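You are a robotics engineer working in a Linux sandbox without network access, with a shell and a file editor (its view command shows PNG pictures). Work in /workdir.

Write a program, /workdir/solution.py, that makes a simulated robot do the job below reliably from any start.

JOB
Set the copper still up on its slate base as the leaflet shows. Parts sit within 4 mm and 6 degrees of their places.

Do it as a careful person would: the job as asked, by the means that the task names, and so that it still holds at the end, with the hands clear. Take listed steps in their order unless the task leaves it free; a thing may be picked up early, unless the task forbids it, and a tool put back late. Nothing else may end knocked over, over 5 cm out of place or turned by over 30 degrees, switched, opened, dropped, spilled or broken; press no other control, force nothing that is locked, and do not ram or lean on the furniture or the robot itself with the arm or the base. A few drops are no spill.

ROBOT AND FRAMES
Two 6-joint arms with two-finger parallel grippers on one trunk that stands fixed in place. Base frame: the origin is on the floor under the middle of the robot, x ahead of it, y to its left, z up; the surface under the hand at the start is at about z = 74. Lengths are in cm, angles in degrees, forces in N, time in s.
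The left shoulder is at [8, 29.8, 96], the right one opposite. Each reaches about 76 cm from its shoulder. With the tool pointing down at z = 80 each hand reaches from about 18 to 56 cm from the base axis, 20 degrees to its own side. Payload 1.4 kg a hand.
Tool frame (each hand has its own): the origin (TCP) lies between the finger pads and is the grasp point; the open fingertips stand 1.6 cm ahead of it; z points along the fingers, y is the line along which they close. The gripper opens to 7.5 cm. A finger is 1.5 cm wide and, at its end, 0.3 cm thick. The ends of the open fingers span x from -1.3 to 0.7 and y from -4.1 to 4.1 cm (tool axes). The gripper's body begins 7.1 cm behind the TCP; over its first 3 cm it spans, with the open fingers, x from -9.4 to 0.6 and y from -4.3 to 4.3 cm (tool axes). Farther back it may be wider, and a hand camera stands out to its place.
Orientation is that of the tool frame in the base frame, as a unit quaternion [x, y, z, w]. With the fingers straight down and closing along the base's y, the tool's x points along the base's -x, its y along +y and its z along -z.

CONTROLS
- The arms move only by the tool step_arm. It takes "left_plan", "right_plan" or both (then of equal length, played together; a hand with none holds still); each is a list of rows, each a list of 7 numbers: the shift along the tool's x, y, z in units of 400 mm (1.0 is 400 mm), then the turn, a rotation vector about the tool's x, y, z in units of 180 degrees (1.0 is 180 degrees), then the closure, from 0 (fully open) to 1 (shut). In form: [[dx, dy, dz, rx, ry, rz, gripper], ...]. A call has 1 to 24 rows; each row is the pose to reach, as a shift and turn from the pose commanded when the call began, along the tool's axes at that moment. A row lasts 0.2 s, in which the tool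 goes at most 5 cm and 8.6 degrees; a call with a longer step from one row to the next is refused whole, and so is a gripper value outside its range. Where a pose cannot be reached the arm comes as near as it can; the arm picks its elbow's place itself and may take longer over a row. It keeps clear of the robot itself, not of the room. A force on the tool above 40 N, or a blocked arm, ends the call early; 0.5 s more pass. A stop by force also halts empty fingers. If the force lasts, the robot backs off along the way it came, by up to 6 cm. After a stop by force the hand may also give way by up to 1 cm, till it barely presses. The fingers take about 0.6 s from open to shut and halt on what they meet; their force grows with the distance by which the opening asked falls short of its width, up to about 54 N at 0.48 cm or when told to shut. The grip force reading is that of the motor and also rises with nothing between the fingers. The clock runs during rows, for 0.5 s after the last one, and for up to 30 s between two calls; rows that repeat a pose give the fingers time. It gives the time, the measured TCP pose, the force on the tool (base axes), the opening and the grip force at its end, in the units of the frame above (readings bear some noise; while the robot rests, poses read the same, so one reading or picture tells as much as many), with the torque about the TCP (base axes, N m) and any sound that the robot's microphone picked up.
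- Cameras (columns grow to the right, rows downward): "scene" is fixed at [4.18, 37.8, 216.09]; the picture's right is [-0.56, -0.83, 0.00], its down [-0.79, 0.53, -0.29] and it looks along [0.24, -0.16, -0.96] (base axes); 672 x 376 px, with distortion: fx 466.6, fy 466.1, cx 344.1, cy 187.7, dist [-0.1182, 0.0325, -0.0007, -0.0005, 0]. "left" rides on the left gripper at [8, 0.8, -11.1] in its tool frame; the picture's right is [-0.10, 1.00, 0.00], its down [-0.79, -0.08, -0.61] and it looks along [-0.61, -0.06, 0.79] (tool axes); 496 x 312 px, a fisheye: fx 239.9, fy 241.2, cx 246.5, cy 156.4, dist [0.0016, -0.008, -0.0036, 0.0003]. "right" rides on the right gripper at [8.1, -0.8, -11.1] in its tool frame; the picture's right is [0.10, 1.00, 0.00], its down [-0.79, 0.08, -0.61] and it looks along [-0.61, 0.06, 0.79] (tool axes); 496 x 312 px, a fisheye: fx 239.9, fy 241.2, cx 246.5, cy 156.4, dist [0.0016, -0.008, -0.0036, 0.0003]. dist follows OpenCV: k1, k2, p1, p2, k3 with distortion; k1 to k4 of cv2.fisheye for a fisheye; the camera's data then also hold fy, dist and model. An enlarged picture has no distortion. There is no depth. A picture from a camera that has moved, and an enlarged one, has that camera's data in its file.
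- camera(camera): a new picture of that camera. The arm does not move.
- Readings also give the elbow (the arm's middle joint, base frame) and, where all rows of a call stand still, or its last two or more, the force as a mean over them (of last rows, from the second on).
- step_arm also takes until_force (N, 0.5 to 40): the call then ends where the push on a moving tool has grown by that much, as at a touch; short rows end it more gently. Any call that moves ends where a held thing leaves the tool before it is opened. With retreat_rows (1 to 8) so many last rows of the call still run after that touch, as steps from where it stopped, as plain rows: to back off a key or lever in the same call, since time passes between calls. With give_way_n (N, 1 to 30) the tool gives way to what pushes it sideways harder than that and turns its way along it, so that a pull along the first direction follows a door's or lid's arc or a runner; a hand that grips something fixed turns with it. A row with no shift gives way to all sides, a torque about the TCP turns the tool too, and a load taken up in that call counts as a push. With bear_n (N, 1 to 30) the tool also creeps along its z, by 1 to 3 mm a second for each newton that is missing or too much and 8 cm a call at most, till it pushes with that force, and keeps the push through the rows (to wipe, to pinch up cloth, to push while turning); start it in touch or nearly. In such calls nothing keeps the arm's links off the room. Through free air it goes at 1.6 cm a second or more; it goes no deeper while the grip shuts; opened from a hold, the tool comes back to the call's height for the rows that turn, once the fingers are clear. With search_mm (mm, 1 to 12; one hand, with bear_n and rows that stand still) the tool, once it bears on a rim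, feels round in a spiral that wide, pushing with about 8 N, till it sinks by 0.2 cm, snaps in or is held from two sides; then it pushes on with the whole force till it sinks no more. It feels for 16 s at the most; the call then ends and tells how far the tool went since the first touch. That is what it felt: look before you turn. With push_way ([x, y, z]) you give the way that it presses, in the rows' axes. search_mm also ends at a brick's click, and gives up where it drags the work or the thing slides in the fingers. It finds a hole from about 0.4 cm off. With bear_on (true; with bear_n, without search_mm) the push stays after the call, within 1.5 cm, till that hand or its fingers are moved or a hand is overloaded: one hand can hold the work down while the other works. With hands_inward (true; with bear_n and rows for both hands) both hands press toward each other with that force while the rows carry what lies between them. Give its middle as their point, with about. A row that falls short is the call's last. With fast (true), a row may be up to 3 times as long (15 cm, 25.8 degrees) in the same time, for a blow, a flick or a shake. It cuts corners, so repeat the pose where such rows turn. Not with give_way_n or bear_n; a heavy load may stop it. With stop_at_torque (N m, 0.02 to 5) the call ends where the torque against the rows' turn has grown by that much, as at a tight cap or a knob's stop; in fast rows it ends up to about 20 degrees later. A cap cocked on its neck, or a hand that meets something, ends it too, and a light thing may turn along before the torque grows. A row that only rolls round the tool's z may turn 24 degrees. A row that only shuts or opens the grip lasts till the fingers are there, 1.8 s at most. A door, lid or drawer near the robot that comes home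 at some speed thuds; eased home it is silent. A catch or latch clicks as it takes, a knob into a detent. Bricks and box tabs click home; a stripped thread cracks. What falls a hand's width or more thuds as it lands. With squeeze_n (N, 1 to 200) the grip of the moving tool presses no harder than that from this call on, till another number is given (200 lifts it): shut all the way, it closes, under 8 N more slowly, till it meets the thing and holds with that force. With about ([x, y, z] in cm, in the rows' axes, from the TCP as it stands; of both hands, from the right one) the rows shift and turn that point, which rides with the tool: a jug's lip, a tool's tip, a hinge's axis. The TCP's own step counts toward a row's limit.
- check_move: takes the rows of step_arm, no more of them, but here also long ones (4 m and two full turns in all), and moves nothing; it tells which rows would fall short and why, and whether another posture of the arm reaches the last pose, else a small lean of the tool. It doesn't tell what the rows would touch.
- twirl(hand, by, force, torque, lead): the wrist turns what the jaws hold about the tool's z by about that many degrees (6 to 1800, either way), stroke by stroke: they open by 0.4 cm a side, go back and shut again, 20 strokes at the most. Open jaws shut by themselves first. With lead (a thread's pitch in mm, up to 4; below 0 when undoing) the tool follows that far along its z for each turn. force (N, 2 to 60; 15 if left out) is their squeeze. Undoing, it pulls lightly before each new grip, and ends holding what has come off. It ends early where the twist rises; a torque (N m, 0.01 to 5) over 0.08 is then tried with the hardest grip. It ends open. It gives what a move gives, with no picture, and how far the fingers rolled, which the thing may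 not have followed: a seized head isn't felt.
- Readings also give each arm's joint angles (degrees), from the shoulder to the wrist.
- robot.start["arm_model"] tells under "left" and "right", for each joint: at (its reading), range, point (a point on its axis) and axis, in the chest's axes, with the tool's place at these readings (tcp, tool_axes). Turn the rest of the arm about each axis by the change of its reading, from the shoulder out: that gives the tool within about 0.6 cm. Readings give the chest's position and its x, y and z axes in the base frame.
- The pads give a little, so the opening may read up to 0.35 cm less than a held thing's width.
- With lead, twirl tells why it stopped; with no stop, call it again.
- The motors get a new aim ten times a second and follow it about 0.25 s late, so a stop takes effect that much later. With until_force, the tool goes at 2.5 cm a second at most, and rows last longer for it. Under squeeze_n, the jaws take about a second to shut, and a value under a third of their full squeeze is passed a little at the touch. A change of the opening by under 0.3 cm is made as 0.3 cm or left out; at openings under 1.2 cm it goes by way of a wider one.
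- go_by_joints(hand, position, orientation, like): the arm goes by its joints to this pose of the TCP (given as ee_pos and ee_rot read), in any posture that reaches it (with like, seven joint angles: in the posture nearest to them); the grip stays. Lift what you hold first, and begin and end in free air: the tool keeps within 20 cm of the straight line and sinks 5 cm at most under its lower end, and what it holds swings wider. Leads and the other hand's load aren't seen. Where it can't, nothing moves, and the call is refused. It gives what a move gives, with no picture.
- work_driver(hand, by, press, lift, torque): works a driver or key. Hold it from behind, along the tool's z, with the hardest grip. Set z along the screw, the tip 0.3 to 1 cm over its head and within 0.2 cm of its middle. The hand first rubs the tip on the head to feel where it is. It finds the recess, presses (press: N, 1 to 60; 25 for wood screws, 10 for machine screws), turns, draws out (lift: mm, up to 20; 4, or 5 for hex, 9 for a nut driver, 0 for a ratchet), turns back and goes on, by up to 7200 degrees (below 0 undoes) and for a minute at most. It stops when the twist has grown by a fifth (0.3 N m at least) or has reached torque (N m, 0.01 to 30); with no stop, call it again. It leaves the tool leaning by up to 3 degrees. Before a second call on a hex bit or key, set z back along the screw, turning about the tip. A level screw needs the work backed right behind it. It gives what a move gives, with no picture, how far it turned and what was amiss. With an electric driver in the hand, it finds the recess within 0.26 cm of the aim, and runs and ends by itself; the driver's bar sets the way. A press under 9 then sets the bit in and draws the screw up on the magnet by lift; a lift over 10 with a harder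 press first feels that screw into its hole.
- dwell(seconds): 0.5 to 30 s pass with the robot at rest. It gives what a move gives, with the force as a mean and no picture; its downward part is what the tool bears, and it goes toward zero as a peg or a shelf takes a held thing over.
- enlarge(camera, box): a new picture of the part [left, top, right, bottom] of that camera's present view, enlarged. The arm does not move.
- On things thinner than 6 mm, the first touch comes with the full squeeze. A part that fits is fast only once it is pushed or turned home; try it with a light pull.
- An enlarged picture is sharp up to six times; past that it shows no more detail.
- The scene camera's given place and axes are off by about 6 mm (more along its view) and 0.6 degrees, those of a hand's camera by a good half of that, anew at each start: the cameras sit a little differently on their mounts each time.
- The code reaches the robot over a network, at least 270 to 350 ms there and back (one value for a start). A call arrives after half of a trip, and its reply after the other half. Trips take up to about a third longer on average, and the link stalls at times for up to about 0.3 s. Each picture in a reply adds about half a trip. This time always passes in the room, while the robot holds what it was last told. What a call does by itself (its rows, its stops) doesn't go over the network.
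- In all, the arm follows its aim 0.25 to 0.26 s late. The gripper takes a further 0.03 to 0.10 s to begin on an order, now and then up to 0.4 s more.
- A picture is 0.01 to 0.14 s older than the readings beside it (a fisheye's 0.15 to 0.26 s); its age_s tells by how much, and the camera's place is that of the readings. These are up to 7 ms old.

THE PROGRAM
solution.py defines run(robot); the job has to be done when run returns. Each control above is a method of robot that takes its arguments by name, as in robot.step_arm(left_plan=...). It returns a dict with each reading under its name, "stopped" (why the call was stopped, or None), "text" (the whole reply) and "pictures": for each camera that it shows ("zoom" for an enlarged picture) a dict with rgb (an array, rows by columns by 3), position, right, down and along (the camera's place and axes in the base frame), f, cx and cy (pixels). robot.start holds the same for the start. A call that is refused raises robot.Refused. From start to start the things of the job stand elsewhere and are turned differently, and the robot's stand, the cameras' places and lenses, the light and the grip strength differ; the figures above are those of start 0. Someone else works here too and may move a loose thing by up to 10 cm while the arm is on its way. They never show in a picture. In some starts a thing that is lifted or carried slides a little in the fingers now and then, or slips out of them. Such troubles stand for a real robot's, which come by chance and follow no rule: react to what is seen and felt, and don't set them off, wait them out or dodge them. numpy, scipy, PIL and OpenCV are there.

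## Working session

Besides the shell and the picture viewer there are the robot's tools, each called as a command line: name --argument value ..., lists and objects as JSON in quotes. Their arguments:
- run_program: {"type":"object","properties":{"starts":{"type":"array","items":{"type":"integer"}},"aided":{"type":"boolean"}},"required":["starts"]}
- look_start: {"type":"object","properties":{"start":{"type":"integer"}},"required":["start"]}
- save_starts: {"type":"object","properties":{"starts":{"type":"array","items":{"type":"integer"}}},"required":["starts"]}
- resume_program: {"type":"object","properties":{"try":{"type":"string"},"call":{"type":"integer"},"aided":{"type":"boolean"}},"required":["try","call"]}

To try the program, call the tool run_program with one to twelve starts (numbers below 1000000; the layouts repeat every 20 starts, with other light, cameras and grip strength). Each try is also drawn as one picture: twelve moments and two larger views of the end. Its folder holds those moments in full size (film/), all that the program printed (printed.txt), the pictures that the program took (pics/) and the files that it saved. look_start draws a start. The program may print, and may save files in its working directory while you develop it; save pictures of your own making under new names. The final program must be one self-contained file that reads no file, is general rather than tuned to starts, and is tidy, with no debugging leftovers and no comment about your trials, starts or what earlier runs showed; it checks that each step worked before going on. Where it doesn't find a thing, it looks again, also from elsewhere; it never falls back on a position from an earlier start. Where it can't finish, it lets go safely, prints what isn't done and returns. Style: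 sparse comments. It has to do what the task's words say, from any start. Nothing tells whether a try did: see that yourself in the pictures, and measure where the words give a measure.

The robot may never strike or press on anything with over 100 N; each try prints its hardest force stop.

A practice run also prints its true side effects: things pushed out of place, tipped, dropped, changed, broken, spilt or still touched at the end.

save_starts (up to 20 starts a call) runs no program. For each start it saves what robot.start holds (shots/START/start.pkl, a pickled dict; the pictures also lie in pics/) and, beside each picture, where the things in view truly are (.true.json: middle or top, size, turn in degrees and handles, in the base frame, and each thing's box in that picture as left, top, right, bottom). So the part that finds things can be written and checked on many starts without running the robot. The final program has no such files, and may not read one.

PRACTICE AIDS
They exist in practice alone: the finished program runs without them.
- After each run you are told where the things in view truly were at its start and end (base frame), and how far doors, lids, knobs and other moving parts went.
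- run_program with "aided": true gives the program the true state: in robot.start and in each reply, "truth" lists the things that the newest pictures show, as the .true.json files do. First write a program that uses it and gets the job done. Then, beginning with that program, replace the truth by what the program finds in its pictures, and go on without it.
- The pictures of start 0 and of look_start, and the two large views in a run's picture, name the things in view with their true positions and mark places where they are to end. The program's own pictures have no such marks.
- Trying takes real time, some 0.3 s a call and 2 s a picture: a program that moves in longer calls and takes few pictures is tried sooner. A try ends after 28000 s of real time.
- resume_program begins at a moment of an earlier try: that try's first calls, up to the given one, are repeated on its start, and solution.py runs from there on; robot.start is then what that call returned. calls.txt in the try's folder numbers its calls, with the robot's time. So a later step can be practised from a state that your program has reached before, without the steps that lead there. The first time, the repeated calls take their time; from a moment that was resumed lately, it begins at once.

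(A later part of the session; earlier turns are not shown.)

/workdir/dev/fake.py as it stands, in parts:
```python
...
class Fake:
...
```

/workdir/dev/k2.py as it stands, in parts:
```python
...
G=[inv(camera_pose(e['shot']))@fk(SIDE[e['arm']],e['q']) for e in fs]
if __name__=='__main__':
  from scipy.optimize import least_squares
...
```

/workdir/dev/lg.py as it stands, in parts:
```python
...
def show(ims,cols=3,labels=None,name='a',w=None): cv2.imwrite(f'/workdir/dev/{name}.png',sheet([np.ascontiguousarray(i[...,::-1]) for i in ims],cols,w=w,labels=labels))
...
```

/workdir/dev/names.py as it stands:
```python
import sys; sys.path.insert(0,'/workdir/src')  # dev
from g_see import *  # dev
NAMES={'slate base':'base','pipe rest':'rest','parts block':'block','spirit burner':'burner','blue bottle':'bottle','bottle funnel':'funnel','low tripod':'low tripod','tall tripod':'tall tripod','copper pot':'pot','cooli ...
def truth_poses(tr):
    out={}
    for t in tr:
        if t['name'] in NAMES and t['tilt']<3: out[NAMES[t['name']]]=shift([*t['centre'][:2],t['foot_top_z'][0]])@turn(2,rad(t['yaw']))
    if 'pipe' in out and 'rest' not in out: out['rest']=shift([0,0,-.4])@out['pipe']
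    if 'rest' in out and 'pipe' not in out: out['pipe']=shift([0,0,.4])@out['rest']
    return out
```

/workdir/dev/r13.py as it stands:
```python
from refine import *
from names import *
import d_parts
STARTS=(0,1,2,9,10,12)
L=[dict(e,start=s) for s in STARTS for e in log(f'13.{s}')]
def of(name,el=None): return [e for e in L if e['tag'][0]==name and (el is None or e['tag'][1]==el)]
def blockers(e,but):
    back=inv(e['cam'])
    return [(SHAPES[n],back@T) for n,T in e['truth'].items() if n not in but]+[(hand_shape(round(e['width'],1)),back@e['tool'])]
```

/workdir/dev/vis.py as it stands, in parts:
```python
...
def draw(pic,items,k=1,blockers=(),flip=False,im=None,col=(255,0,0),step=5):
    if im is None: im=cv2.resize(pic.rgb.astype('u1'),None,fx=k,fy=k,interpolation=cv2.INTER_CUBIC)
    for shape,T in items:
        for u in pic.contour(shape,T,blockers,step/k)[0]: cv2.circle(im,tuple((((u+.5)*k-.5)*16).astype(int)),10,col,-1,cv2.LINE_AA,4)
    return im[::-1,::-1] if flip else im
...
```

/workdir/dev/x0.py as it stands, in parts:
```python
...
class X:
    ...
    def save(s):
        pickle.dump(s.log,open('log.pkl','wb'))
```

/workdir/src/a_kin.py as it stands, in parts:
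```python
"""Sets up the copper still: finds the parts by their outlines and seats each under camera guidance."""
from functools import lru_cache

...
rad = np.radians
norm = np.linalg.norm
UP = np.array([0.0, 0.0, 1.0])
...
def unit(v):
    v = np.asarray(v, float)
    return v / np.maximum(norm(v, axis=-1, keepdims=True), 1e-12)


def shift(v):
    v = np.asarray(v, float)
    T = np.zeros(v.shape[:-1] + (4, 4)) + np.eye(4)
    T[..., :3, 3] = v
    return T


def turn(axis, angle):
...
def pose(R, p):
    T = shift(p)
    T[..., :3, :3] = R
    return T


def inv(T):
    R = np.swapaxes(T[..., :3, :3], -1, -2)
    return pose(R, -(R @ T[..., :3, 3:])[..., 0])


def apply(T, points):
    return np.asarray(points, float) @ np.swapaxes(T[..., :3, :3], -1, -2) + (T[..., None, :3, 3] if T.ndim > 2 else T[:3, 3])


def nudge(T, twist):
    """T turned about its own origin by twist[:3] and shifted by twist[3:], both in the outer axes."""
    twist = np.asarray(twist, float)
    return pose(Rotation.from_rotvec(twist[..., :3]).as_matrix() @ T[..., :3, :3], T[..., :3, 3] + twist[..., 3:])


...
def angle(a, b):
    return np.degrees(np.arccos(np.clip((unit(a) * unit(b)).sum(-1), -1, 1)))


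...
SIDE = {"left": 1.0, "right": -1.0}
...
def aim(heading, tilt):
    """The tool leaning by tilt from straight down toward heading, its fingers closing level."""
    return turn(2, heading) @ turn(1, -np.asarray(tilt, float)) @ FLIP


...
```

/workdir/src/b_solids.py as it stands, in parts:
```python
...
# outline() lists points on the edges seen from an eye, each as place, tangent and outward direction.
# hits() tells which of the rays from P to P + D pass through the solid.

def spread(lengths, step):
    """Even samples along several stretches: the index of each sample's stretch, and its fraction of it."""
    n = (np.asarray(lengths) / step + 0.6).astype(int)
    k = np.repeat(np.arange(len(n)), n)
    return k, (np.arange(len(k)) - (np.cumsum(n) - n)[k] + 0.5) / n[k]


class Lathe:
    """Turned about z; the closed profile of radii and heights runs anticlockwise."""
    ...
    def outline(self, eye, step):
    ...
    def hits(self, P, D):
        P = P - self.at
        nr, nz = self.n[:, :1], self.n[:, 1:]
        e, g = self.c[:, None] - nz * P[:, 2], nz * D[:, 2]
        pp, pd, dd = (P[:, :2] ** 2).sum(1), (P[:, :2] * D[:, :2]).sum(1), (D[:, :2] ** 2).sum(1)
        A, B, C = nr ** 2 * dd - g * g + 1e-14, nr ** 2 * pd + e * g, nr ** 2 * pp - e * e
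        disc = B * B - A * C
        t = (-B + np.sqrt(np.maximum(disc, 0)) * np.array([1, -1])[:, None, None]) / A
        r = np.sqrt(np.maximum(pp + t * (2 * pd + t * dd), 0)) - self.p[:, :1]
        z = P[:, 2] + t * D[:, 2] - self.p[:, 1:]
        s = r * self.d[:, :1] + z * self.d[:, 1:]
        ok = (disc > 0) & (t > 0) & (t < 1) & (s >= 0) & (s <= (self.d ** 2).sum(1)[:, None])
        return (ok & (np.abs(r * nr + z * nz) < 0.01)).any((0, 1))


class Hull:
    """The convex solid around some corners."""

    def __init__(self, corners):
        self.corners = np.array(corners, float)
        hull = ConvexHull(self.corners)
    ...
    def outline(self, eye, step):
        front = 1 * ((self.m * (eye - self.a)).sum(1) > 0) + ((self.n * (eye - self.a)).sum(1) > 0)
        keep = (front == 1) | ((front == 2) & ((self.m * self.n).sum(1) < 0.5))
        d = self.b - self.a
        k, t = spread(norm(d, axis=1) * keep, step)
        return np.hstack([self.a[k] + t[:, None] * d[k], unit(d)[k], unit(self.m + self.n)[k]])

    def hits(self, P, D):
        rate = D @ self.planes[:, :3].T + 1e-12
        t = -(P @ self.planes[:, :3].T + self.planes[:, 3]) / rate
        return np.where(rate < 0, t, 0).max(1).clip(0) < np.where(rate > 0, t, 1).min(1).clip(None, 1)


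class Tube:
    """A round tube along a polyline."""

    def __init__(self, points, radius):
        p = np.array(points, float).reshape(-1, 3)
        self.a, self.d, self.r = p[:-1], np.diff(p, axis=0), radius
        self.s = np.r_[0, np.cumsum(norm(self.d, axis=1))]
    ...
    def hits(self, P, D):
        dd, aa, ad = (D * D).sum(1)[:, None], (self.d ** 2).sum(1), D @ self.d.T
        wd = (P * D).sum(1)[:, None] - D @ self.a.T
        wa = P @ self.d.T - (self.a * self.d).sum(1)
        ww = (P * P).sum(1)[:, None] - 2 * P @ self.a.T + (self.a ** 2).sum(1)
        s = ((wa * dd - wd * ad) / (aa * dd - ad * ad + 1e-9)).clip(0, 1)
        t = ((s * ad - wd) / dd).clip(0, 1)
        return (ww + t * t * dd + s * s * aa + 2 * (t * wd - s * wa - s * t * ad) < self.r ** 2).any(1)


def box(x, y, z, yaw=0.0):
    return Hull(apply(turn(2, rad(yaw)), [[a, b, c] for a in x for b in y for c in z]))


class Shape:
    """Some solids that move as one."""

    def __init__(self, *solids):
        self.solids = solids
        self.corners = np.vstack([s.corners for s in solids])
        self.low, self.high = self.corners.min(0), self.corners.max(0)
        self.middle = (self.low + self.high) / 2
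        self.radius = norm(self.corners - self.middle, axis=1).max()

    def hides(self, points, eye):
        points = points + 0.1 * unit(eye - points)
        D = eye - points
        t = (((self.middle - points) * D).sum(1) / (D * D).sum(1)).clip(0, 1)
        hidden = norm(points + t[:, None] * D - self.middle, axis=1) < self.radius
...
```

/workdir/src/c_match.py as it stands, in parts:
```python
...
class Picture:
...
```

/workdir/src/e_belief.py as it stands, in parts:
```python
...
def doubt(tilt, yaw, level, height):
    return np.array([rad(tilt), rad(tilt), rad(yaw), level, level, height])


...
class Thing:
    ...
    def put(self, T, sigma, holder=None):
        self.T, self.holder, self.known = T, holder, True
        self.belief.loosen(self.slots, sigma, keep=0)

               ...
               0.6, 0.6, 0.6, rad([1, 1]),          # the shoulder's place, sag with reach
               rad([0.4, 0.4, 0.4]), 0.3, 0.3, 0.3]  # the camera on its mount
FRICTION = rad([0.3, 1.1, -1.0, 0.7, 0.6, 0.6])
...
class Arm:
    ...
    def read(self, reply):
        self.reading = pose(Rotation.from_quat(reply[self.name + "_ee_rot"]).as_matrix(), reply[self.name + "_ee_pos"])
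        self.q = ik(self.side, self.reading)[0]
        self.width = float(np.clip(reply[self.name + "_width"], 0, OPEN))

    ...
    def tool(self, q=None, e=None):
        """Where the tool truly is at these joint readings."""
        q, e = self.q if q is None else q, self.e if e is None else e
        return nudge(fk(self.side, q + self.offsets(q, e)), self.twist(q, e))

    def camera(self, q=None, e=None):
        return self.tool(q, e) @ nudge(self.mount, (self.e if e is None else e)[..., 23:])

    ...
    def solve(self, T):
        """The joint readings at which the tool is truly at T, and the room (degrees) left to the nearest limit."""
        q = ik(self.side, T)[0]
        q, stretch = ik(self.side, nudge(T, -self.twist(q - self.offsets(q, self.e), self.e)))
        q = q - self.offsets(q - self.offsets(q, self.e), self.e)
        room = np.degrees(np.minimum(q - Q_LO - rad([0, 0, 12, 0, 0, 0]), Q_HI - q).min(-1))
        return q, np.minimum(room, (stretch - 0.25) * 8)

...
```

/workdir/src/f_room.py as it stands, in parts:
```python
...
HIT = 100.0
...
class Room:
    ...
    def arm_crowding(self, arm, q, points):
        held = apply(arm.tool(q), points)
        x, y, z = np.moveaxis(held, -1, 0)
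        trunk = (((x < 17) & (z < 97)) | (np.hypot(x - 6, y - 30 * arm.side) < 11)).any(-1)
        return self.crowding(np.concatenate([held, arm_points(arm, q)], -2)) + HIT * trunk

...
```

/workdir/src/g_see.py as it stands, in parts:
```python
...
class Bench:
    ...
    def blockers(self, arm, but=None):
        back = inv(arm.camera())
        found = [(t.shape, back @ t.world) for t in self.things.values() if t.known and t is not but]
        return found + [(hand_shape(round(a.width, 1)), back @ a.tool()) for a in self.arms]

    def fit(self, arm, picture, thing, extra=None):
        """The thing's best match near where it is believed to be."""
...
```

View /workdir/dev/a.png

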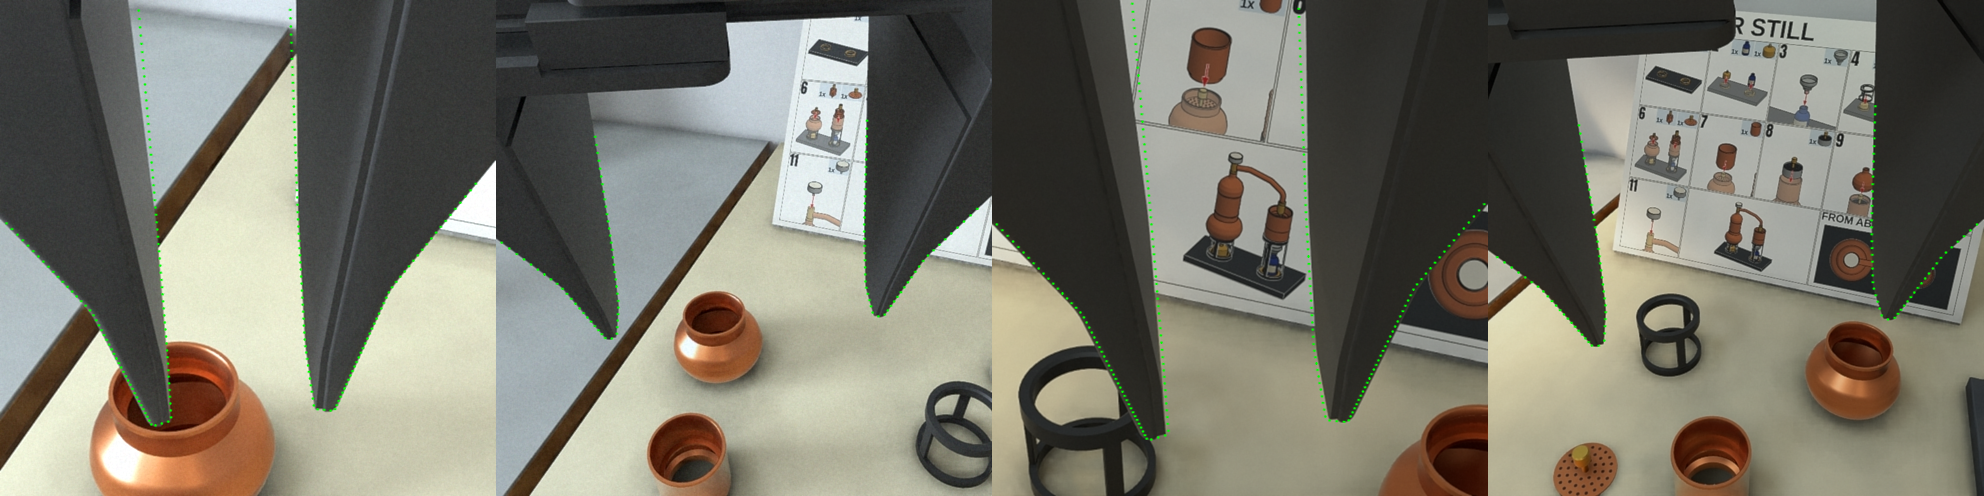

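```bash
cd /workdir/src; python3 - <<'E'
s=open('b_solids.py').read()
s=s.replace("""# hits() tells which of the rays from P to P + D pass through the solid.
""","""# hits() tells which of the rays from P to P + D pass through the solid. skin() lists points on it.
""")
s=s.replace("""        return (ok & (np.abs(r * nr + z * nz) < 0.01)).any((0, 1))
""","""        return (ok & (np.abs(r * nr + z * nz) < 0.01)).any((0, 1))

    def skin(self, step):
        k, t = spread(norm(self.d, axis=1), step)
        p = np.vstack([self.p, self.p[k] + t[:, None] * self.d[k]])
        k, t = spread(2 * np.pi * p[:, 0], step)
        return np.column_stack([p[k, 0] * np.cos(2 * np.pi * t), p[k, 0] * np.sin(2 * np.pi * t), p[k, 1]]) + self.at
""")
s=s.replace("""np.where(rate > 0, t, 1).min(1).clip(None, 1)
""","""np.where(rate > 0, t, 1).min(1).clip(None, 1)

    def skin(self, step):
        k, t = spread(norm(self.b - self.a, axis=1), step)
        return np.vstack([self.corners, self.a[k] + t[:, None] * (self.b - self.a)[k]])

    def distance(self, P):
        return (self.planes[:, :3].astype(np.float32) @ P.T + self.planes[:, 3:].astype(np.float32)).max(0)
""")
s=s.replace("""< self.r ** 2).any(1)

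""","""< self.r ** 2).any(1)

    def skin(self, step):
        return np.vstack([self.outline(np.array(eye), step)[:, :3] for eye in ([0, 0, 99], [0, 99, 0], [0, 99, 99], [0, -99, 99])])

""",1)
s=s.replace("""def box(x, y, z, yaw=0.0):
    return Hull(apply(turn(2, rad(yaw)), [[a, b, c] for a in x for b in y for c in z]))
""","""def box(x, y, z, yaw=0.0):
    return Hull(apply(turn(2, rad(yaw)), [[a, b, c] for a in x for b in y for c in z]))


def thinned(points, step):
    return points[np.unique((points / step).round(), axis=0, return_index=True)[1]]
""")
s=s.replace("""        self.radius = norm(self.corners - self.middle, axis=1).max()
""","""        self.radius = norm(self.corners - self.middle, axis=1).max()

    @cached_property
    def skin(self):
        return thinned(np.vstack([s.skin(0.4) for s in self.solids]), 0.4)
""")
open('b_solids.py','w').write(s)
s=open('a_kin.py').read()
s=s.replace("from functools import lru_cache","from functools import cached_property, lru_cache")
open('a_kin.py','w').write(s)
s=open('e_belief.py').read()
s=s.replace("rad([0.4, 0.4, 0.4]), 0.3, 0.3, 0.3]  # the camera","rad([0.4, 0.4, 0.4]), 0.25, 0.25, 0.7]  # the camera")
s=s.replace("return self.tool(q, e) @ nudge(self.mount, (self.e if e is None else e)[..., 23:])","return self.tool(q, e) @ self.mount @ nudge(np.eye(4), (self.e if e is None else e)[..., 23:])")
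open('e_belief.py','w').write(s)
E
cat > d_parts.py <<'E'
from c_match import *  # dev


# ---------------------------------------------------------------- the kit
# Each part's origin is the middle of its foot.

def slab():
    return Hull(np.vstack([box((a - 13, 13 - a), (b - 6, 6 - b), (.15 + c, 1.8 - c)).corners for a, b, c in .13 * (1 - np.eye(3))]))


def ring(r, x):
    return Lathe(r, 1.8, 2.48, 1.8, 2.48, 2.35, 2.4, 2.5, r + .15, 2.5, r, 2.35, at=(x, 0, 0))


def tripod(h):
    return Shape(Lathe(2.72, 0, 2.96, 0, 2.96, .8, 2.59, .8, 2.59, .08),
                 Lathe(2.34, h - .9, 2.96, h - .9, 2.96, h, 2.49, h, 2.34, h - .15),
                 *[box((2.62, 2.92), (-.42, .42), (.8, h - .9), yaw) for yaw in (30, 150, 270)])


def knob(foot, z):
    return Lathe(0, foot, .25, foot, .25, z - 1.2, .54, z - 1.2, .65, z - 1.07, .65, z - .1, .54, z, 0, z)


def helix():
    t = np.linspace(0, 5, 91)
    r = 2.05 * np.minimum(1, np.minimum(t, 5 - t) / 0.34)
    return Tube(np.column_stack([r * np.cos(2 * np.pi * t), r * np.sin(2 * np.pi * t), 1.93 + 1.03 * t]), 0.29)


def hole(r, x):
    return Lathe(r, 1.9, r + .1, 1.9, r + .1, 1.91, r, 2, at=(x, 0, 0))


NECK = np.array([[-5.8, 0, 5.68], [-2.5, 0, 6.29], [2.85, 0, 5.53], [5.9, 0, 3.93], [6.5, 0, 2.9], [6.5, 0, 1.5]])

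SHAPES = {
    "base": Shape(slab(), ring(1.88, -6.5), ring(1.68, 6.5)),
    "rest": Shape(box((-8.49, 8.49), (-2.2, 2.2), (0, 1.38)), box((-7.89, -5.11), (-1.39, 1.39), (1.38, 4.7))),
    "block": Shape(box((-9.5, 9.5), (-2.8, 2.8), (0, 2)), hole(.56, -7), hole(.37, 0), hole(.32, 7.5)),
    "burner": Shape(Lathe(0, 0, 1.68, 0, 1.8, .12, 1.8, 2, 1.6, 2.2, .5, 2.58, .5, 3.09, .33, 3.09, .33, 3.57, 0, 3.57)),
    "bottle": Shape(Lathe(0, 0, 1.54, 0, 1.6, .06, 1.6, 3.52, 1.4, 4.12, .85, 4.51, .85, 5.51, .68, 5.51, .55, 5.34,
                          .55, 4.25, 0, 4.25)),
    "funnel": Shape(Lathe(.3, 0, .38, 0, .49, .12, .49, 1.11, .92, 1.11, .92, 1.43, 1.85, 2.53, 1.85, 3.37, 1.74, 3.37,
                          1.74, 2.55, .3, .9)),
    "low tripod": tripod(5.4),
    "tall tripod": tripod(9.8),
    "pot": Shape(Lathe(0, 0, 2.18, 0, 2.22, .7, 3.16, .7, 3.94, 1.45, 4.29, 2.53, 4.29, 3.01, 3.95, 4.14, 2.85, 5.28,
                       2.85, 6.49, 2.89, 6.49, 2.89, 6.7, 2.67, 6.7, 2.67, 5.28, 2.26, 5.28, 2.26, 1, 0, 1)),
    "bucket": Shape(Lathe(0, 0, 2.18, 0, 2.22, .68, 2.81, .68, 2.81, 6.82, 2.86, 6.82, 2.86, 7.04, 2.64, 7.04, 2.64, .85, 0, .85)),
    "steam plate": Shape(Lathe(0, 0, 2.45, 0, 2.45, .25, 0, .25), knob(.25, 2.7)),
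    "coil": Shape(Lathe(0, 0, .15, 0, .29, .25, .29, 1.61, 1.19, 1.61, 1.19, 1.78, 0, 1.78), helix(),
                  Lathe(0, 7, .29, 7, .84, 7.8, .84, 9.8, .71, 9.8, .56, 9.6, .56, 8.6, 0, 8.6)),
    "column": Shape(Lathe(2.17, 0, 2.39, 0, 2.58, .79, 2.82, .79, 2.82, 5.63, 2.86, 5.63, 2.86, 5.85, 2.65, 5.85,
                          2.65, 1.75, 2.17, 1.75)),
    "basket": Shape(Lathe(0, 0, 2.33, 0, 2.45, .19, 2.45, 2.2, 2.34, 2.2, 2.34, 1.89, 0, 1.89), knob(1.89, 4.52)),
    "dome": Shape(Lathe(0, 0, 2.38, 0, 2.6, .8, 2.86, .8, 2.95, 1.64, 2.95, 2.14, 2.61, 3.07, 1.82, 3.87, 1.14, 4.33,
                        .85, 4.63, .85, 5.8, .72, 5.8, .55, 5.54, .55, 4.5, 0, 4.5)),
    "pipe": Shape(Lathe(0, 3.3, .48, 3.3, .48, 4.3, .85, 4.3, .85, 4.8, .74, 4.8, .74, 7.2, .43, 7.2, .29, 7.08, .29, 6, 0, 6,
                        at=(-6.5, 0, 0)), Tube(NECK, 0.58),
                  Lathe(0, 0, .48, 0, .48, 1, .84, 1, .84, 1.5, 0, 1.5, at=(6.5, 0, 0))),
    "thermometer": Shape(Lathe(0, 0, .12, 0, .24, .19, .24, 1.39, 1.48, 1.39, 1.6, 1.5, 1.6, 2.59, 1.43, 2.7, 0, 2.7)),
}

# In the leaflet's order: what a part sits on, where on that, how far it sinks in from the first touch,
# and how far above its seat it is free to move sideways.
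STEPS = {
    "burner": ("base", (-6.5, 0, 1.8), 0.7, 0.7),
    "bottle": ("base", (6.5, 0, 1.8), 0.7, 0.7),
    "funnel": ("bottle", (0, 0, 4.4), 1.1, 1.1),
    "low tripod": ("base", (-6.5, 0, 1.8), 0.7, 3.6),
    "tall tripod": ("base", (6.5, 0, 1.8), 0.7, 7.8),
    "pot": ("low tripod", (0, 0, 4.7), 0.7, 0.7),
    "bucket": ("tall tripod", (0, 0, 9.12), 0.7, 0.7),
    "steam plate": ("pot", (0, 0, 5.28), 1.4, 1.4),
    "coil": ("bucket", (0, 0, -0.8), 1.6, 7.9),
    "column": ("pot", (0, 0, 5.9), 0.8, 2.1),
    "basket": ("column", (0, 0, 1.75), 4.1, 4.1),
    "dome": ("column", (0, 0, 5.05), 0.8, 1.2),
    "pipe": ("dome", (0, 0, 1.5), 1.0, 1.0),
    "thermometer": ("pipe", (-6.5, 0, 5.8), 1.4, 1.4),
}

# Heights at which a part can be pinched, each with its width there and a reluctance.
GRIPS = {
    "burner": [(2.0, 3.6, 0)],
    "bottle": [(2.9, 3.2, 0), (5.5, 1.7, 1)],
    "funnel": [(3.1, 3.7, 0)],
    "low tripod": [(5.1, 5.9, 0)],
    "tall tripod": [(9.5, 5.9, 0)],
    "pot": [(6.4, 5.7, 0)],
    "bucket": [(6.0, 5.6, 0)],
    "steam plate": [(2.3, 1.3, 0)],
    "coil": [(9.1, 1.7, 0)],
    "column": [(4.8, 5.6, 0)],
    "basket": [(4.2, 1.3, 0)],
    "dome": [(5.7, 1.7, 0), (2.1, 5.9, 2)],
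    "pipe": [(6.3, 1.5, 1)],
    "thermometer": [(2.35, 3.2, 0)],
}


# ---------------------------------------------------------------- the hand, in the tool's axes

OPEN = 7.5
PAD = np.array([-0.15, 0.0, 0.8])
FINGER_EDGE = np.array([[.63, 1.5, -3], [.6, .76, -1.15], [.61, .26, 1.56], [.53, 0, 1.6], [-.53, 0, 1.52], [-1.71, 0, .21], [-3.45, 0, -2.5]])
FINGERTIPS = Shape(*[Tube((FINGER_EDGE + [0, OPEN / 2, 0]) * [1, side, 1], 0.0) for side in (1, -1)])


@lru_cache(maxsize=None)
def hand(side, width, grow=0.0):
    """Two hulls for each finger, then the body, the motor and the camera."""
    def blade(way, *rows):
        return Hull([[x + grow * np.sign(x), way * (width / 2 + y), z + grow]
                     for z, back, thick in rows for x in (back, .62) for y in (-grow, thick + grow)])
    kink = (-1.15, -2.6, .76)
    fingers = [blade(way, kink, *rows) for way in (1, -1)
               for rows in ([(1.58, -.53, .27), (.21, -1.71, .52)], [(-4.5, -4.8, 2.1), (-6.4, -4.8, 2.3)])]
    half = max(width / 2 + 2.4, 4.4)
    lens = apply(shift([8.75, 0.8 * side, -12.05]) @ turn(1, rad(-37.6)), box(*[(-1.15, 1.15)] * 3).corners)
    return Shape(*fingers, box((-9.4, .8), (-half, half), (-10, -6)), box((-7.4, -1.4), (-3, 3), (-19, -10)),
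                 Hull([*lens, [-1, .5, -12], [-1, -.5, -12], [-1, 0, -13]]))


@lru_cache(maxsize=None)
def hand_points(side, width):
    return thinned(np.vstack([s.skin(2.2) for s in hand(side, width).solids]), 0.7)
E
sed -i '/^OPEN = 7.5/d' e_belief.py; sed -i 's/(hand_shape(round(a.width, 1)), back/(hand(a.side, round(a.width, 1), 0.1), back/' g_see.py
cd ../dev; sed -i "s/hand_shape(round(e\['width'\],1))/hand(SIDE[e['arm']],round(e['width'],1),.1)/" r13.py
cat > t.py <<'E'
from r13 import *
import collections
sc=collections.defaultdict(list)
for e in L:
    n=e['tag'][0]
    if n not in SHAPES: continue
    pic=Picture(e['shot'])
    for n in ([n,'rest'] if n=='pipe' else [n]):
        G=inv(e['cam'])@e['truth'][n]; m=pic.fit(SHAPES[n],G,np.diag([.01]*3+[.5]*3)**2,blockers(e,(n,))); sc[n].append(m.score)
for n,v in sc.items(): print(n,len(SHAPES[n].skin),np.percentile(v,[0,10,50,90]))
print(len(hand_points(1,7.5)))
ims=[]
for e in of('fingers')[:2]+of('base')[:1]:
    pic=Picture(e['shot']); ims.append(draw(pic,[(hand(SIDE[e['arm']],round(e['width'],1),.1),inv(e['mount']))],flip=True,col=(0,255,0)))
show(ims,3,w=400)
E
rm -f a.png; time python3 t.py
```

```text
base 1030 [0. 0. 0. 0.]
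pipe 430 [0. 0. 0. 0.]
rest 308 [0. 0. 0. 0.]
steam plate 284 [0.  0.  0.  0.8]
basket 502 [0.   0.   0.   0.69]
dome 669 [0.   0.   0.   0.75]
low tripod 623 [0.   0.   0.   0.72]
column 1034 [0.   0.   0.   0.15]
pot 1704 [0.   0.   0.   0.69]
burner 238 [0.  0.  0.  0.2]
coil 840 [0. 0. 0. 0.]
tall tripod 658 [0. 0. 0. 0.]
thermometer 181 [0. 0. 0. 0.]
bucket 1252 [0. 0. 0. 0.]
block 280 [0. 0. 0. 0.]
funnel 209 [0. 0. 0. 0.]
bottle 392 [0. 0. 0. 0.]
257
real	0m1.854s
user	0m1.768s
sys	0m0.198s
```

View /workdir/dev/a.png

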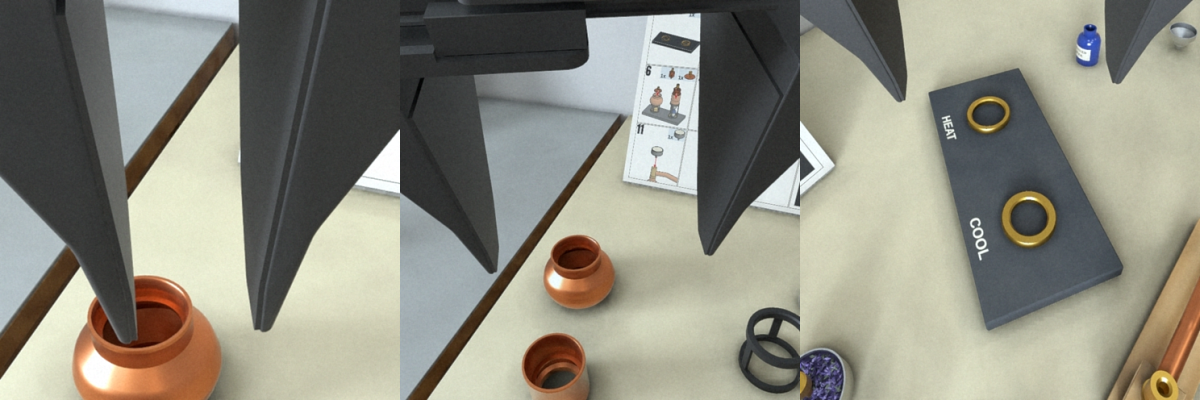

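```bash
cd /workdir/src; python3 - <<'E'
s=open('d_parts.py').read()
a=s.index("@lru_cache(maxsize=None)\ndef hand(side")
s=s[:a]+'''@lru_cache(maxsize=None)
def hand(width, grow=0.0):
    """Two hulls for each finger, then the body and the motor."""
    def blade(way, *rows):
        return Hull([[x + grow * np.sign(x), way * (width / 2 + y), z + grow]
                     for z, back, thick in rows for x in (back, .62) for y in (-grow, thick + grow)])
    kink = (-1.15, -2.6, .76)
    fingers = [blade(way, kink, *rows) for way in (1, -1)
               for rows in ([(1.58, -.53, .27), (.21, -1.71, .52)], [(-4.5, -4.8, 2.1), (-6.4, -4.8, 2.3)])]
    half = max(width / 2 + 2.4, 4.4)
    return Shape(*fingers, box((-9.4, .8), (-half, half), (-10, -6)), box((-7.4, -1.4), (-3, 3), (-19, -10)))


@lru_cache(maxsize=None)
def hand_hulls(side, width):
    lens = apply(shift([8.75, 0.8 * side, -12.05]) @ turn(1, rad(-37.6)), box(*[(-1.15, 1.15)] * 3).corners)
    return [*hand(width).solids, Hull([*lens, [-1, .5, -12], [-1, -.5, -12], [-1, 0, -13]])]


@lru_cache(maxsize=None)
def hand_points(side, width):
    hulls = hand_hulls(side, width)
    return np.vstack([thinned(np.vstack([s.skin(1.5) for s in hulls[:4]]), 0.5), thinned(np.vstack([s.skin(2.5) for s in hulls[4:]]), 1)])
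'''
open('d_parts.py','w').write(s)
E
sed -i 's/hand(a.side, round(a.width, 1), 0.1)/hand(round(a.width, 1), 0.1)/' g_see.py; cd ../dev; sed -i "s/hand(SIDE\[e\['arm'\]\],round/hand(round/" r13.py t.py; rm -f a.png; time python3 t.py
```

```text
base 1030 [0.52 0.6  0.76 0.81]
pipe 430 [0.53 0.69 0.78 0.84]
rest 308 [0.61 0.66 0.74 0.82]
steam plate 284 [0.71 0.76 0.79 0.86]
basket 502 [0.7  0.72 0.78 0.86]
dome 669 [0.68 0.7  0.75 0.8 ]
low tripod 623 [0.59 0.65 0.72 0.77]
column 1034 [0.69 0.7  0.76 0.78]
pot 1704 [0.69 0.71 0.74 0.79]
burner 238 [0.57 0.6  0.7  0.79]
coil 840 [0.3  0.42 0.7  0.78]
tall tripod 658 [0.6  0.62 0.72 0.76]
thermometer 181 [0.75 0.76 0.85 0.87]
bucket 1252 [0.41 0.66 0.77 0.86]
block 280 [0.62 0.67 0.76 0.84]
funnel 209 [0.67 0.67 0.72 0.89]
bottle 392 [0.66 0.69 0.75 0.78]
259
real	0m9.325s
user	0m8.570s
sys	0m0.952s
```

View /workdir/dev/a.png

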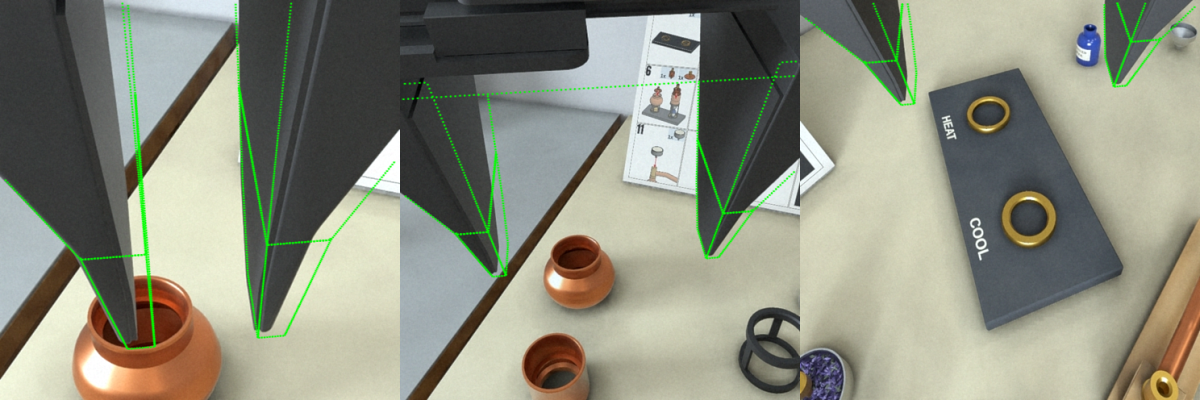

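```bash
cd /workdir/src; sed -i 's/"burner": \[(2.0, 3.6, 0)\]/"burner": [(2.1, 3.6, 0)]/; s/"thermometer": \[(2.35, 3.2, 0)\]/"thermometer": [(2.35, 3.2, 0), (2.8, 3.2, 1)]/' d_parts.py
cat > h_plan.py <<'E'
from g_see import *  # dev


# ---------------------------------------------------------------- choosing grasps

TURNS = turn(2, rad(np.arange(0, 360, 10)))


def opening(width):
    return min(round(2 * width) / 2 + 2, OPEN)


def clearance(tools, side, width, cloud):
    """The least distance between the hand, at each of its poses, and some points."""
    least = [np.zeros(0)]
    for k in range(0, len(tools), 100):
        P = apply(inv(tools[k:k + 100]), cloud).reshape(-1, 3).astype(np.float32)
        least.append(np.min([h.distance(P) for h in hand_hulls(side, width)], 0).reshape(-1, len(cloud)).min(1))
    return np.concatenate(least)


def spigots(name):
    return np.array([[-6.5, 0, 3.3], [6.5, 0, 0]] if name == "pipe" else [[0.0, 0, 0]])


def way_out(tool):
    """Upward, as far as that leaves the pads in their planes."""
    y = tool[..., :3, 1]
    return unit(UP - y * y[..., 2:])


@lru_cache(maxsize=None)
def grasps(name):
    """Tool poses in the part's axes, by kind and by turn about the part, with each kind's width and cost."""
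    kinds = []
    tilts = np.arange(-50, 81, 5)
    for height, width, cost in GRIPS[name]:
        G, cost = shift([0, 0, height]) @ aim(0, rad(tilts)), cost + np.abs(tilts - 35) / 25
        if name == "pipe":
            G, cost = (shift([-6.5, 0, 0]) @ TURNS[:, None] @ G).reshape(-1, 4, 4), np.tile(cost, len(TURNS))
        kinds.append((G, width, cost))
    if name == "pipe":
        roll, heading, tilt = rad(np.mgrid[-80:81:10, 0:181:180, -45:66:10]).reshape(3, -1)
        for k in (1, 2):
            x, _, z = NECK[k + 1] - NECK[k]
            G = shift((NECK[k] + NECK[k + 1]) / 2) @ turn(1, np.arctan2(-z, x)) @ turn(0, roll) @ aim(heading, tilt)
            kinds.append((G, 1.2, 2 * (k - 1) + np.abs(roll)))
    rows = []
    for G, width, cost in kinds:
        G = G @ shift(-PAD)
        x, y, z = np.moveaxis(apply(turn(1, rad(37.6)) @ shift([-8, 0, 11.1]) @ inv(G), spigots(name)), -1, 0)
        unseen = np.maximum(np.abs(np.arctan2(x, z)) - rad(28), np.abs(np.arctan2(y, z)) - rad(48)).clip(0).sum(1)
        skin = SHAPES[name].skin
        ok = (clearance(G, 1, opening(width), skin) > 0.25) & (clearance(G, 1, width, skin) > -0.15)
        rows.append((G[ok], np.full(ok.sum(), width), (cost + 6 * unseen)[ok]))
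    G, width, cost = map(np.concatenate, zip(*rows))
    return (G[:, None] if name == "pipe" else TURNS @ G[:, None]), width, cost


def rise(name, G):
    """How far the hand must draw back from a grasp to be well clear of the part."""
    return np.maximum(SHAPES[name].high[2] - G[..., 2, 3] + 4.0, 4.0)


class Site:
    """A pose at which a part is taken up or put down, with what it rests on there."""

    def __init__(self, support, T, sink=0.0, free=0.0):
        self.support, self.T, self.sink, self.free = support, T, sink, free

    @property
    def world(self):
        return self.support.world @ self.T if self.support else self.T


class Planner(Bench):
    def seat(self, part):
        support, at, sink, free = STEPS[part.name]
        support, T = self.things[support], shift(at)
        if part.name == "pipe":
            T = inv(support.world) @ pose(self.things["base"].world[:3, :3], apply(support.world, at)) @ shift([6.5, 0, -1.5 + at[2]])
        return Site(support, T, sink, free)

    def effort(self, arm, part, site, G, width):
        """What it costs the arm to have the part at the site with each of the grasps G."""
        tools = (site.world @ G).reshape(-1, 4, 4)
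        q, room = arm.solve(tools)
        ok = np.flatnonzero(room > 2)
        cost = np.full(len(tools), np.inf)
        if len(ok):
            above = np.maximum(rise(part.name, G).ravel()[ok], site.free + 2.5)
            room[ok] = np.minimum(room[ok], arm.solve(shift(above[:, None] * UP) @ tools[ok])[1] + 2)
        near = site.support if site.support and site.support.name in STEPS else None
        around = self.room(arm, (part, near))
        for w in np.unique(width):
            k = np.flatnonzero((room > 2) & (np.broadcast_to(width, G.shape[:-2]).ravel() == w))
            if len(k):
                cost[k] = 6 * np.exp(-room[k] / 7) + around.arm_crowding(arm, q[k], hand_points(arm.side, opening(w)))
                k = k[cost[k] < HIT]
            if near and len(k):
                cloud = near.shape.skin[near.shape.skin[:, 2] > near.shape.high[2] - (9 if near.name == "pipe" else 1)]
                clear = clearance(tools[k], arm.side, opening(w), apply(near.world, cloud))
                cost[k] += HIT * (clear < 0.15) + 3 * (0.6 - clear).clip(0)
        return np.where(cost < HIT, cost, np.inf).reshape(G.shape[:-2])

    def efforts(self, part, site):
        G, width, _ = grasps(part.name)
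        return np.array([self.effort(arm, part, site, G, width[:, None]) for arm in self.arms])
E
cd ../dev; sed -i 's/from g_see import/from h_plan import/' names.py
cat > pl.py <<'E'
from fake import *
import time
np.set_printoptions(precision=1,suppress=True,linewidth=200)
def setup(k,cls=Planner):
    r=Fake(k); b=cls(r)
    for n,T in truth_poses(r.start['truth']).items(): b.things[n].put(T,doubt(.1,.5,.03,.02))
    for a in b.arms: a.q=a.solve(shift([27,50*a.side,105])@aim(.8*a.side,.35))[0]
    return b
if __name__=='__main__':
  print({n:len(grasps(n)[0]) for n in STEPS}); print(' '*22,' '.join(f'{n[:8]:8}' for n in STEPS))
  for k in [int(a) for a in sys.argv[1:]] or range(20):
    b=setup(k); out=[]; t0=time.time()
    for n in STEPS:
        p=b.things[n]; s=b.seat(p)
        B=b.efforts(p,s).min(2)+grasps(n)[2]
        if not p.known: out.append('?')
        else:
            A=b.efforts(p,Site(None,p.T)).min(2); C=A+B; i,j=np.unravel_index(C.argmin(),C.shape); G=grasps(n)[0][j,0]
            if np.isfinite(C.min()): out.append(f"{'LR'[i]}{np.degrees(np.arctan2(G[0,2],-G[2,2])) if n!='pipe' else angle(G[:3,2],-UP):.0f}:{C.min():.0f}")
            else: out.append('['+''.join(h for h,c in zip('lr',A.min(1)) if c<99)+'>'+''.join(h for h,c in zip('lr',B.min(1)) if c<99)+']')
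        p.put(s.world,np.zeros(6))
    T=b.things['base'].T; print(f'{k:2} {T[0,3]:3.0f} {T[1,3]:3.0f} {np.degrees(np.arctan2(T[1,0],T[0,0])):4.0f} {time.time()-t0:4.1f}s',' '.join(f'{o:8}' for o in out))
E
time python3 pl.py
```

```text
{'burner': 27, 'bottle': 54, 'funnel': 27, 'low tripod': 27, 'tall tripod': 27, 'pot': 27, 'bucket': 27, 'steam plate': 27, 'coil': 27, 'column': 27, 'basket': 27, 'dome': 54, 'pipe': 1081, 'thermometer': 54}
                       burner   bottle   funnel   low trip tall tri pot      bucket   steam pl coil     column   basket   dome     pipe     thermome
 0  54   7  143  0.4s L35:3    R35:1    R35:0    L35:1    R40:2    L40:0    R45:0    L50:2    L35:0    L50:1    L50:2    L50:1    R71:2    R55:2   
 1  58   5  -93  0.4s L35:3    R35:1    R35:0    L35:1    R45:2    L35:0    R45:0    L35:1    R50:2    L40:0    L40:1    L45:0    L51:1    L50:1   
 2  51  -7  -92  0.4s R35:3    R35:1    R35:0    L35:1    R35:1    L35:0    R35:0    L35:1    R45:1    L35:0    L40:1    L40:0    L51:1    R45:1   
 3  48  -7  171  0.4s L40:3    R35:1    R35:0    R40:1    R35:1    L45:0    R35:0    R35:1    R35:0    L50:1    R35:1    R55:1    R64:1    R45:1   
 4  60  15   -7  0.3s L35:3    L40:1    L45:1    L35:1    R80:5    L35:0    L55:1    L35:1    L55:2    L35:0    L35:1    L60:1    L47:0    [r>lr]  
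 5  64   8 -100  0.3s L40:3    R50:2    L45:1    L40:1    R55:3    L45:0    R55:1    L45:1    R65:3    L50:1    L50:2    L55:1    L53:1    L55:4   
 6  67 -13  161  0.3s R55:4    R35:1    R35:1    [l>r]    R40:1    [l>r]    R40:0    [l>r]    R50:1    R65:4    [lr>]    R65:2    R60:2    [lr>r]  
 7  53   3  -71  0.4s L35:3    R35:1    R35:0    L35:1    R35:1    L35:0    R45:1    L35:1    R45:1    L35:0    L35:1    L35:0    L57:0    R55:1   
 8  70  -1  -17  0.3s L45:4    [lr>r]   [r>r]    L50:2    R80:6    L55:1    [r>r]    L55:2    [r>]     L55:1    L55:3    L60:1    L65:3    [lr>lr] 
 9  43  -1  -81  0.5s L30:3    R35:1    R35:0    L35:1    R35:1    L35:0    R35:0    L35:1    R35:0    L35:0    L35:1    L35:0    L47:0    R40:1   
10  54  10  177  0.4s L35:3    L35:1    R35:0    L35:1    R40:2    L35:0    R40:0    L40:1    R50:1    L40:0    L45:2    L50:1    R56:2    [r>lr]  
11  56   6    1  0.4s L35:3    L45:1    R55:1    L35:1    R60:3    L35:0    R60:1    L35:1    ?        L40:0    L35:1    L35:0    L57:0    L35:1   
12  53  18  -85  0.4s L30:3    L35:1    [>lr]    L35:1    R50:2    L35:0    L45:1    L35:1    L45:1    L35:0    L35:1    L35:0    L50:1    L35:1   
13  60  -1    6  0.3s L35:3    R55:2    R55:1    L35:1    L60:3    L35:0    L60:1    L40:1    R75:3    L40:0    L45:1    L45:1    L59:1    R50:1   
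14  64  -2   86  0.3s L55:4    R65:3    R55:2    L60:2    L55:2    L60:1    R60:2    L55:6    R70:3    R60:2    R50:2    L65:3    [lr>lr]  R55:2   
15  67  -1  -27  0.4s L40:3    R60:4    R60:5    L40:1    R70:4    L45:0    R70:3    L45:1    R75:4    L50:1    L50:2    L55:1    L65:3    L55:2   
16  59   3  -91  0.3s L35:3    R35:1    R35:0    L35:1    R65:3    L35:0    R45:0    L35:1    R50:2    L40:0    L40:1    L45:0    R76:1    [r>lr]  
17  50   8   94  0.4s L35:3    R40:1    R45:1    L35:1    R50:2    L35:0    R50:1    L35:1    L35:0    L35:0    L35:1    L40:0    L33:3    [>lr]   
18  56   4  179  0.4s L40:4    L35:1    R35:0    L45:1    R35:1    L45:1    R50:1    L45:2    L40:1    L50:1    L55:2    L55:1    R56:2    L55:3   
19  60   3  -70  0.3s L35:3    R45:1    R45:1    L35:1    R50:2    L35:0    R60:1    L35:1    R60:2    L40:0    L45:1    L45:0    L53:1    [r>lr]  
real	0m8.038s
user	0m14.205s
sys	0m0.211s
```

```bash
cd /workdir/dev; cat > t.py <<'E'
from pl import *
from r13 import show
from PIL import Image
ims=[]
for k in range(20):
    b=setup(k); im=np.full((66*4,120*4,3),235,'u1')
    P=lambda p:(np.column_stack([65-p[:,1],84-p[:,0]])*4).astype(np.int32)
    for n,t in sorted(b.things.items(),key=lambda i:i[0] not in('base','rest','block')):
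        if not t.known: continue
        cv2.fillConvexPoly(im,cv2.convexHull(P(apply(t.T,t.shape.corners))),(90,90,90) if n=='base' else (220,190,130) if n in('rest','block') else (230,150,110))
        if n not in('base','rest','block'): cv2.putText(im,{'bottle':'bo','bucket':'bk','burner':'bn','basket':'ba'}.get(n,n[:3]),tuple(int(v) for v in P(t.T[None,:3,3])[0]-[10,-4]),0,.4,(0,0,0))
    for x,c in((-6.5,(255,0,0)),(6.5,(0,100,255))): cv2.circle(im,tuple(int(v) for v in P(apply(b.things['base'].T,[[x,0,0]]))[0]),9,c,2)
    cv2.putText(im,str(k),(3,18),0,.7,(0,0,200),2); im[-1]=0; im[:,-1]=0; ims.append(im)
Image.fromarray(np.vstack([np.hstack(ims[i:i+4]) for i in range(0,20,4)])).save('a.png')
for k,n in((12,'bottle funnel'),(17,'dial thermometer'),(11,'cooling coil')): print([t for t in Fake(k).start['truth'] if t['name']==n])
E
rm -f a.png; python3 t.py
```

```text
[{'name': 'bottle funnel', 'centre': [69.8, -1.0, 75.6], 'size': [3.7, 3.7, 3.3], 'yaw': 97.0, 'tilt': 0, 'foot_top_z': [74.0, 77.3]}]
[{'name': 'dial thermometer', 'centre': [74.7, -1.6, 75.3], 'size': [3.2, 3.2, 2.7], 'yaw': -14.0, 'tilt': 0, 'foot_top_z': [74.0, 76.7], 'box': [84, 253, 96, 265]}]
[{'name': 'cooling coil', 'centre': [51.2, -9.6, 76.3], 'size': [4.7, 4.7, 9.8], 'yaw': 98.0, 'tilt': 90, 'foot_top_z': [73.0, 79.7], 'box': [91, 146, 120, 185]}]
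```

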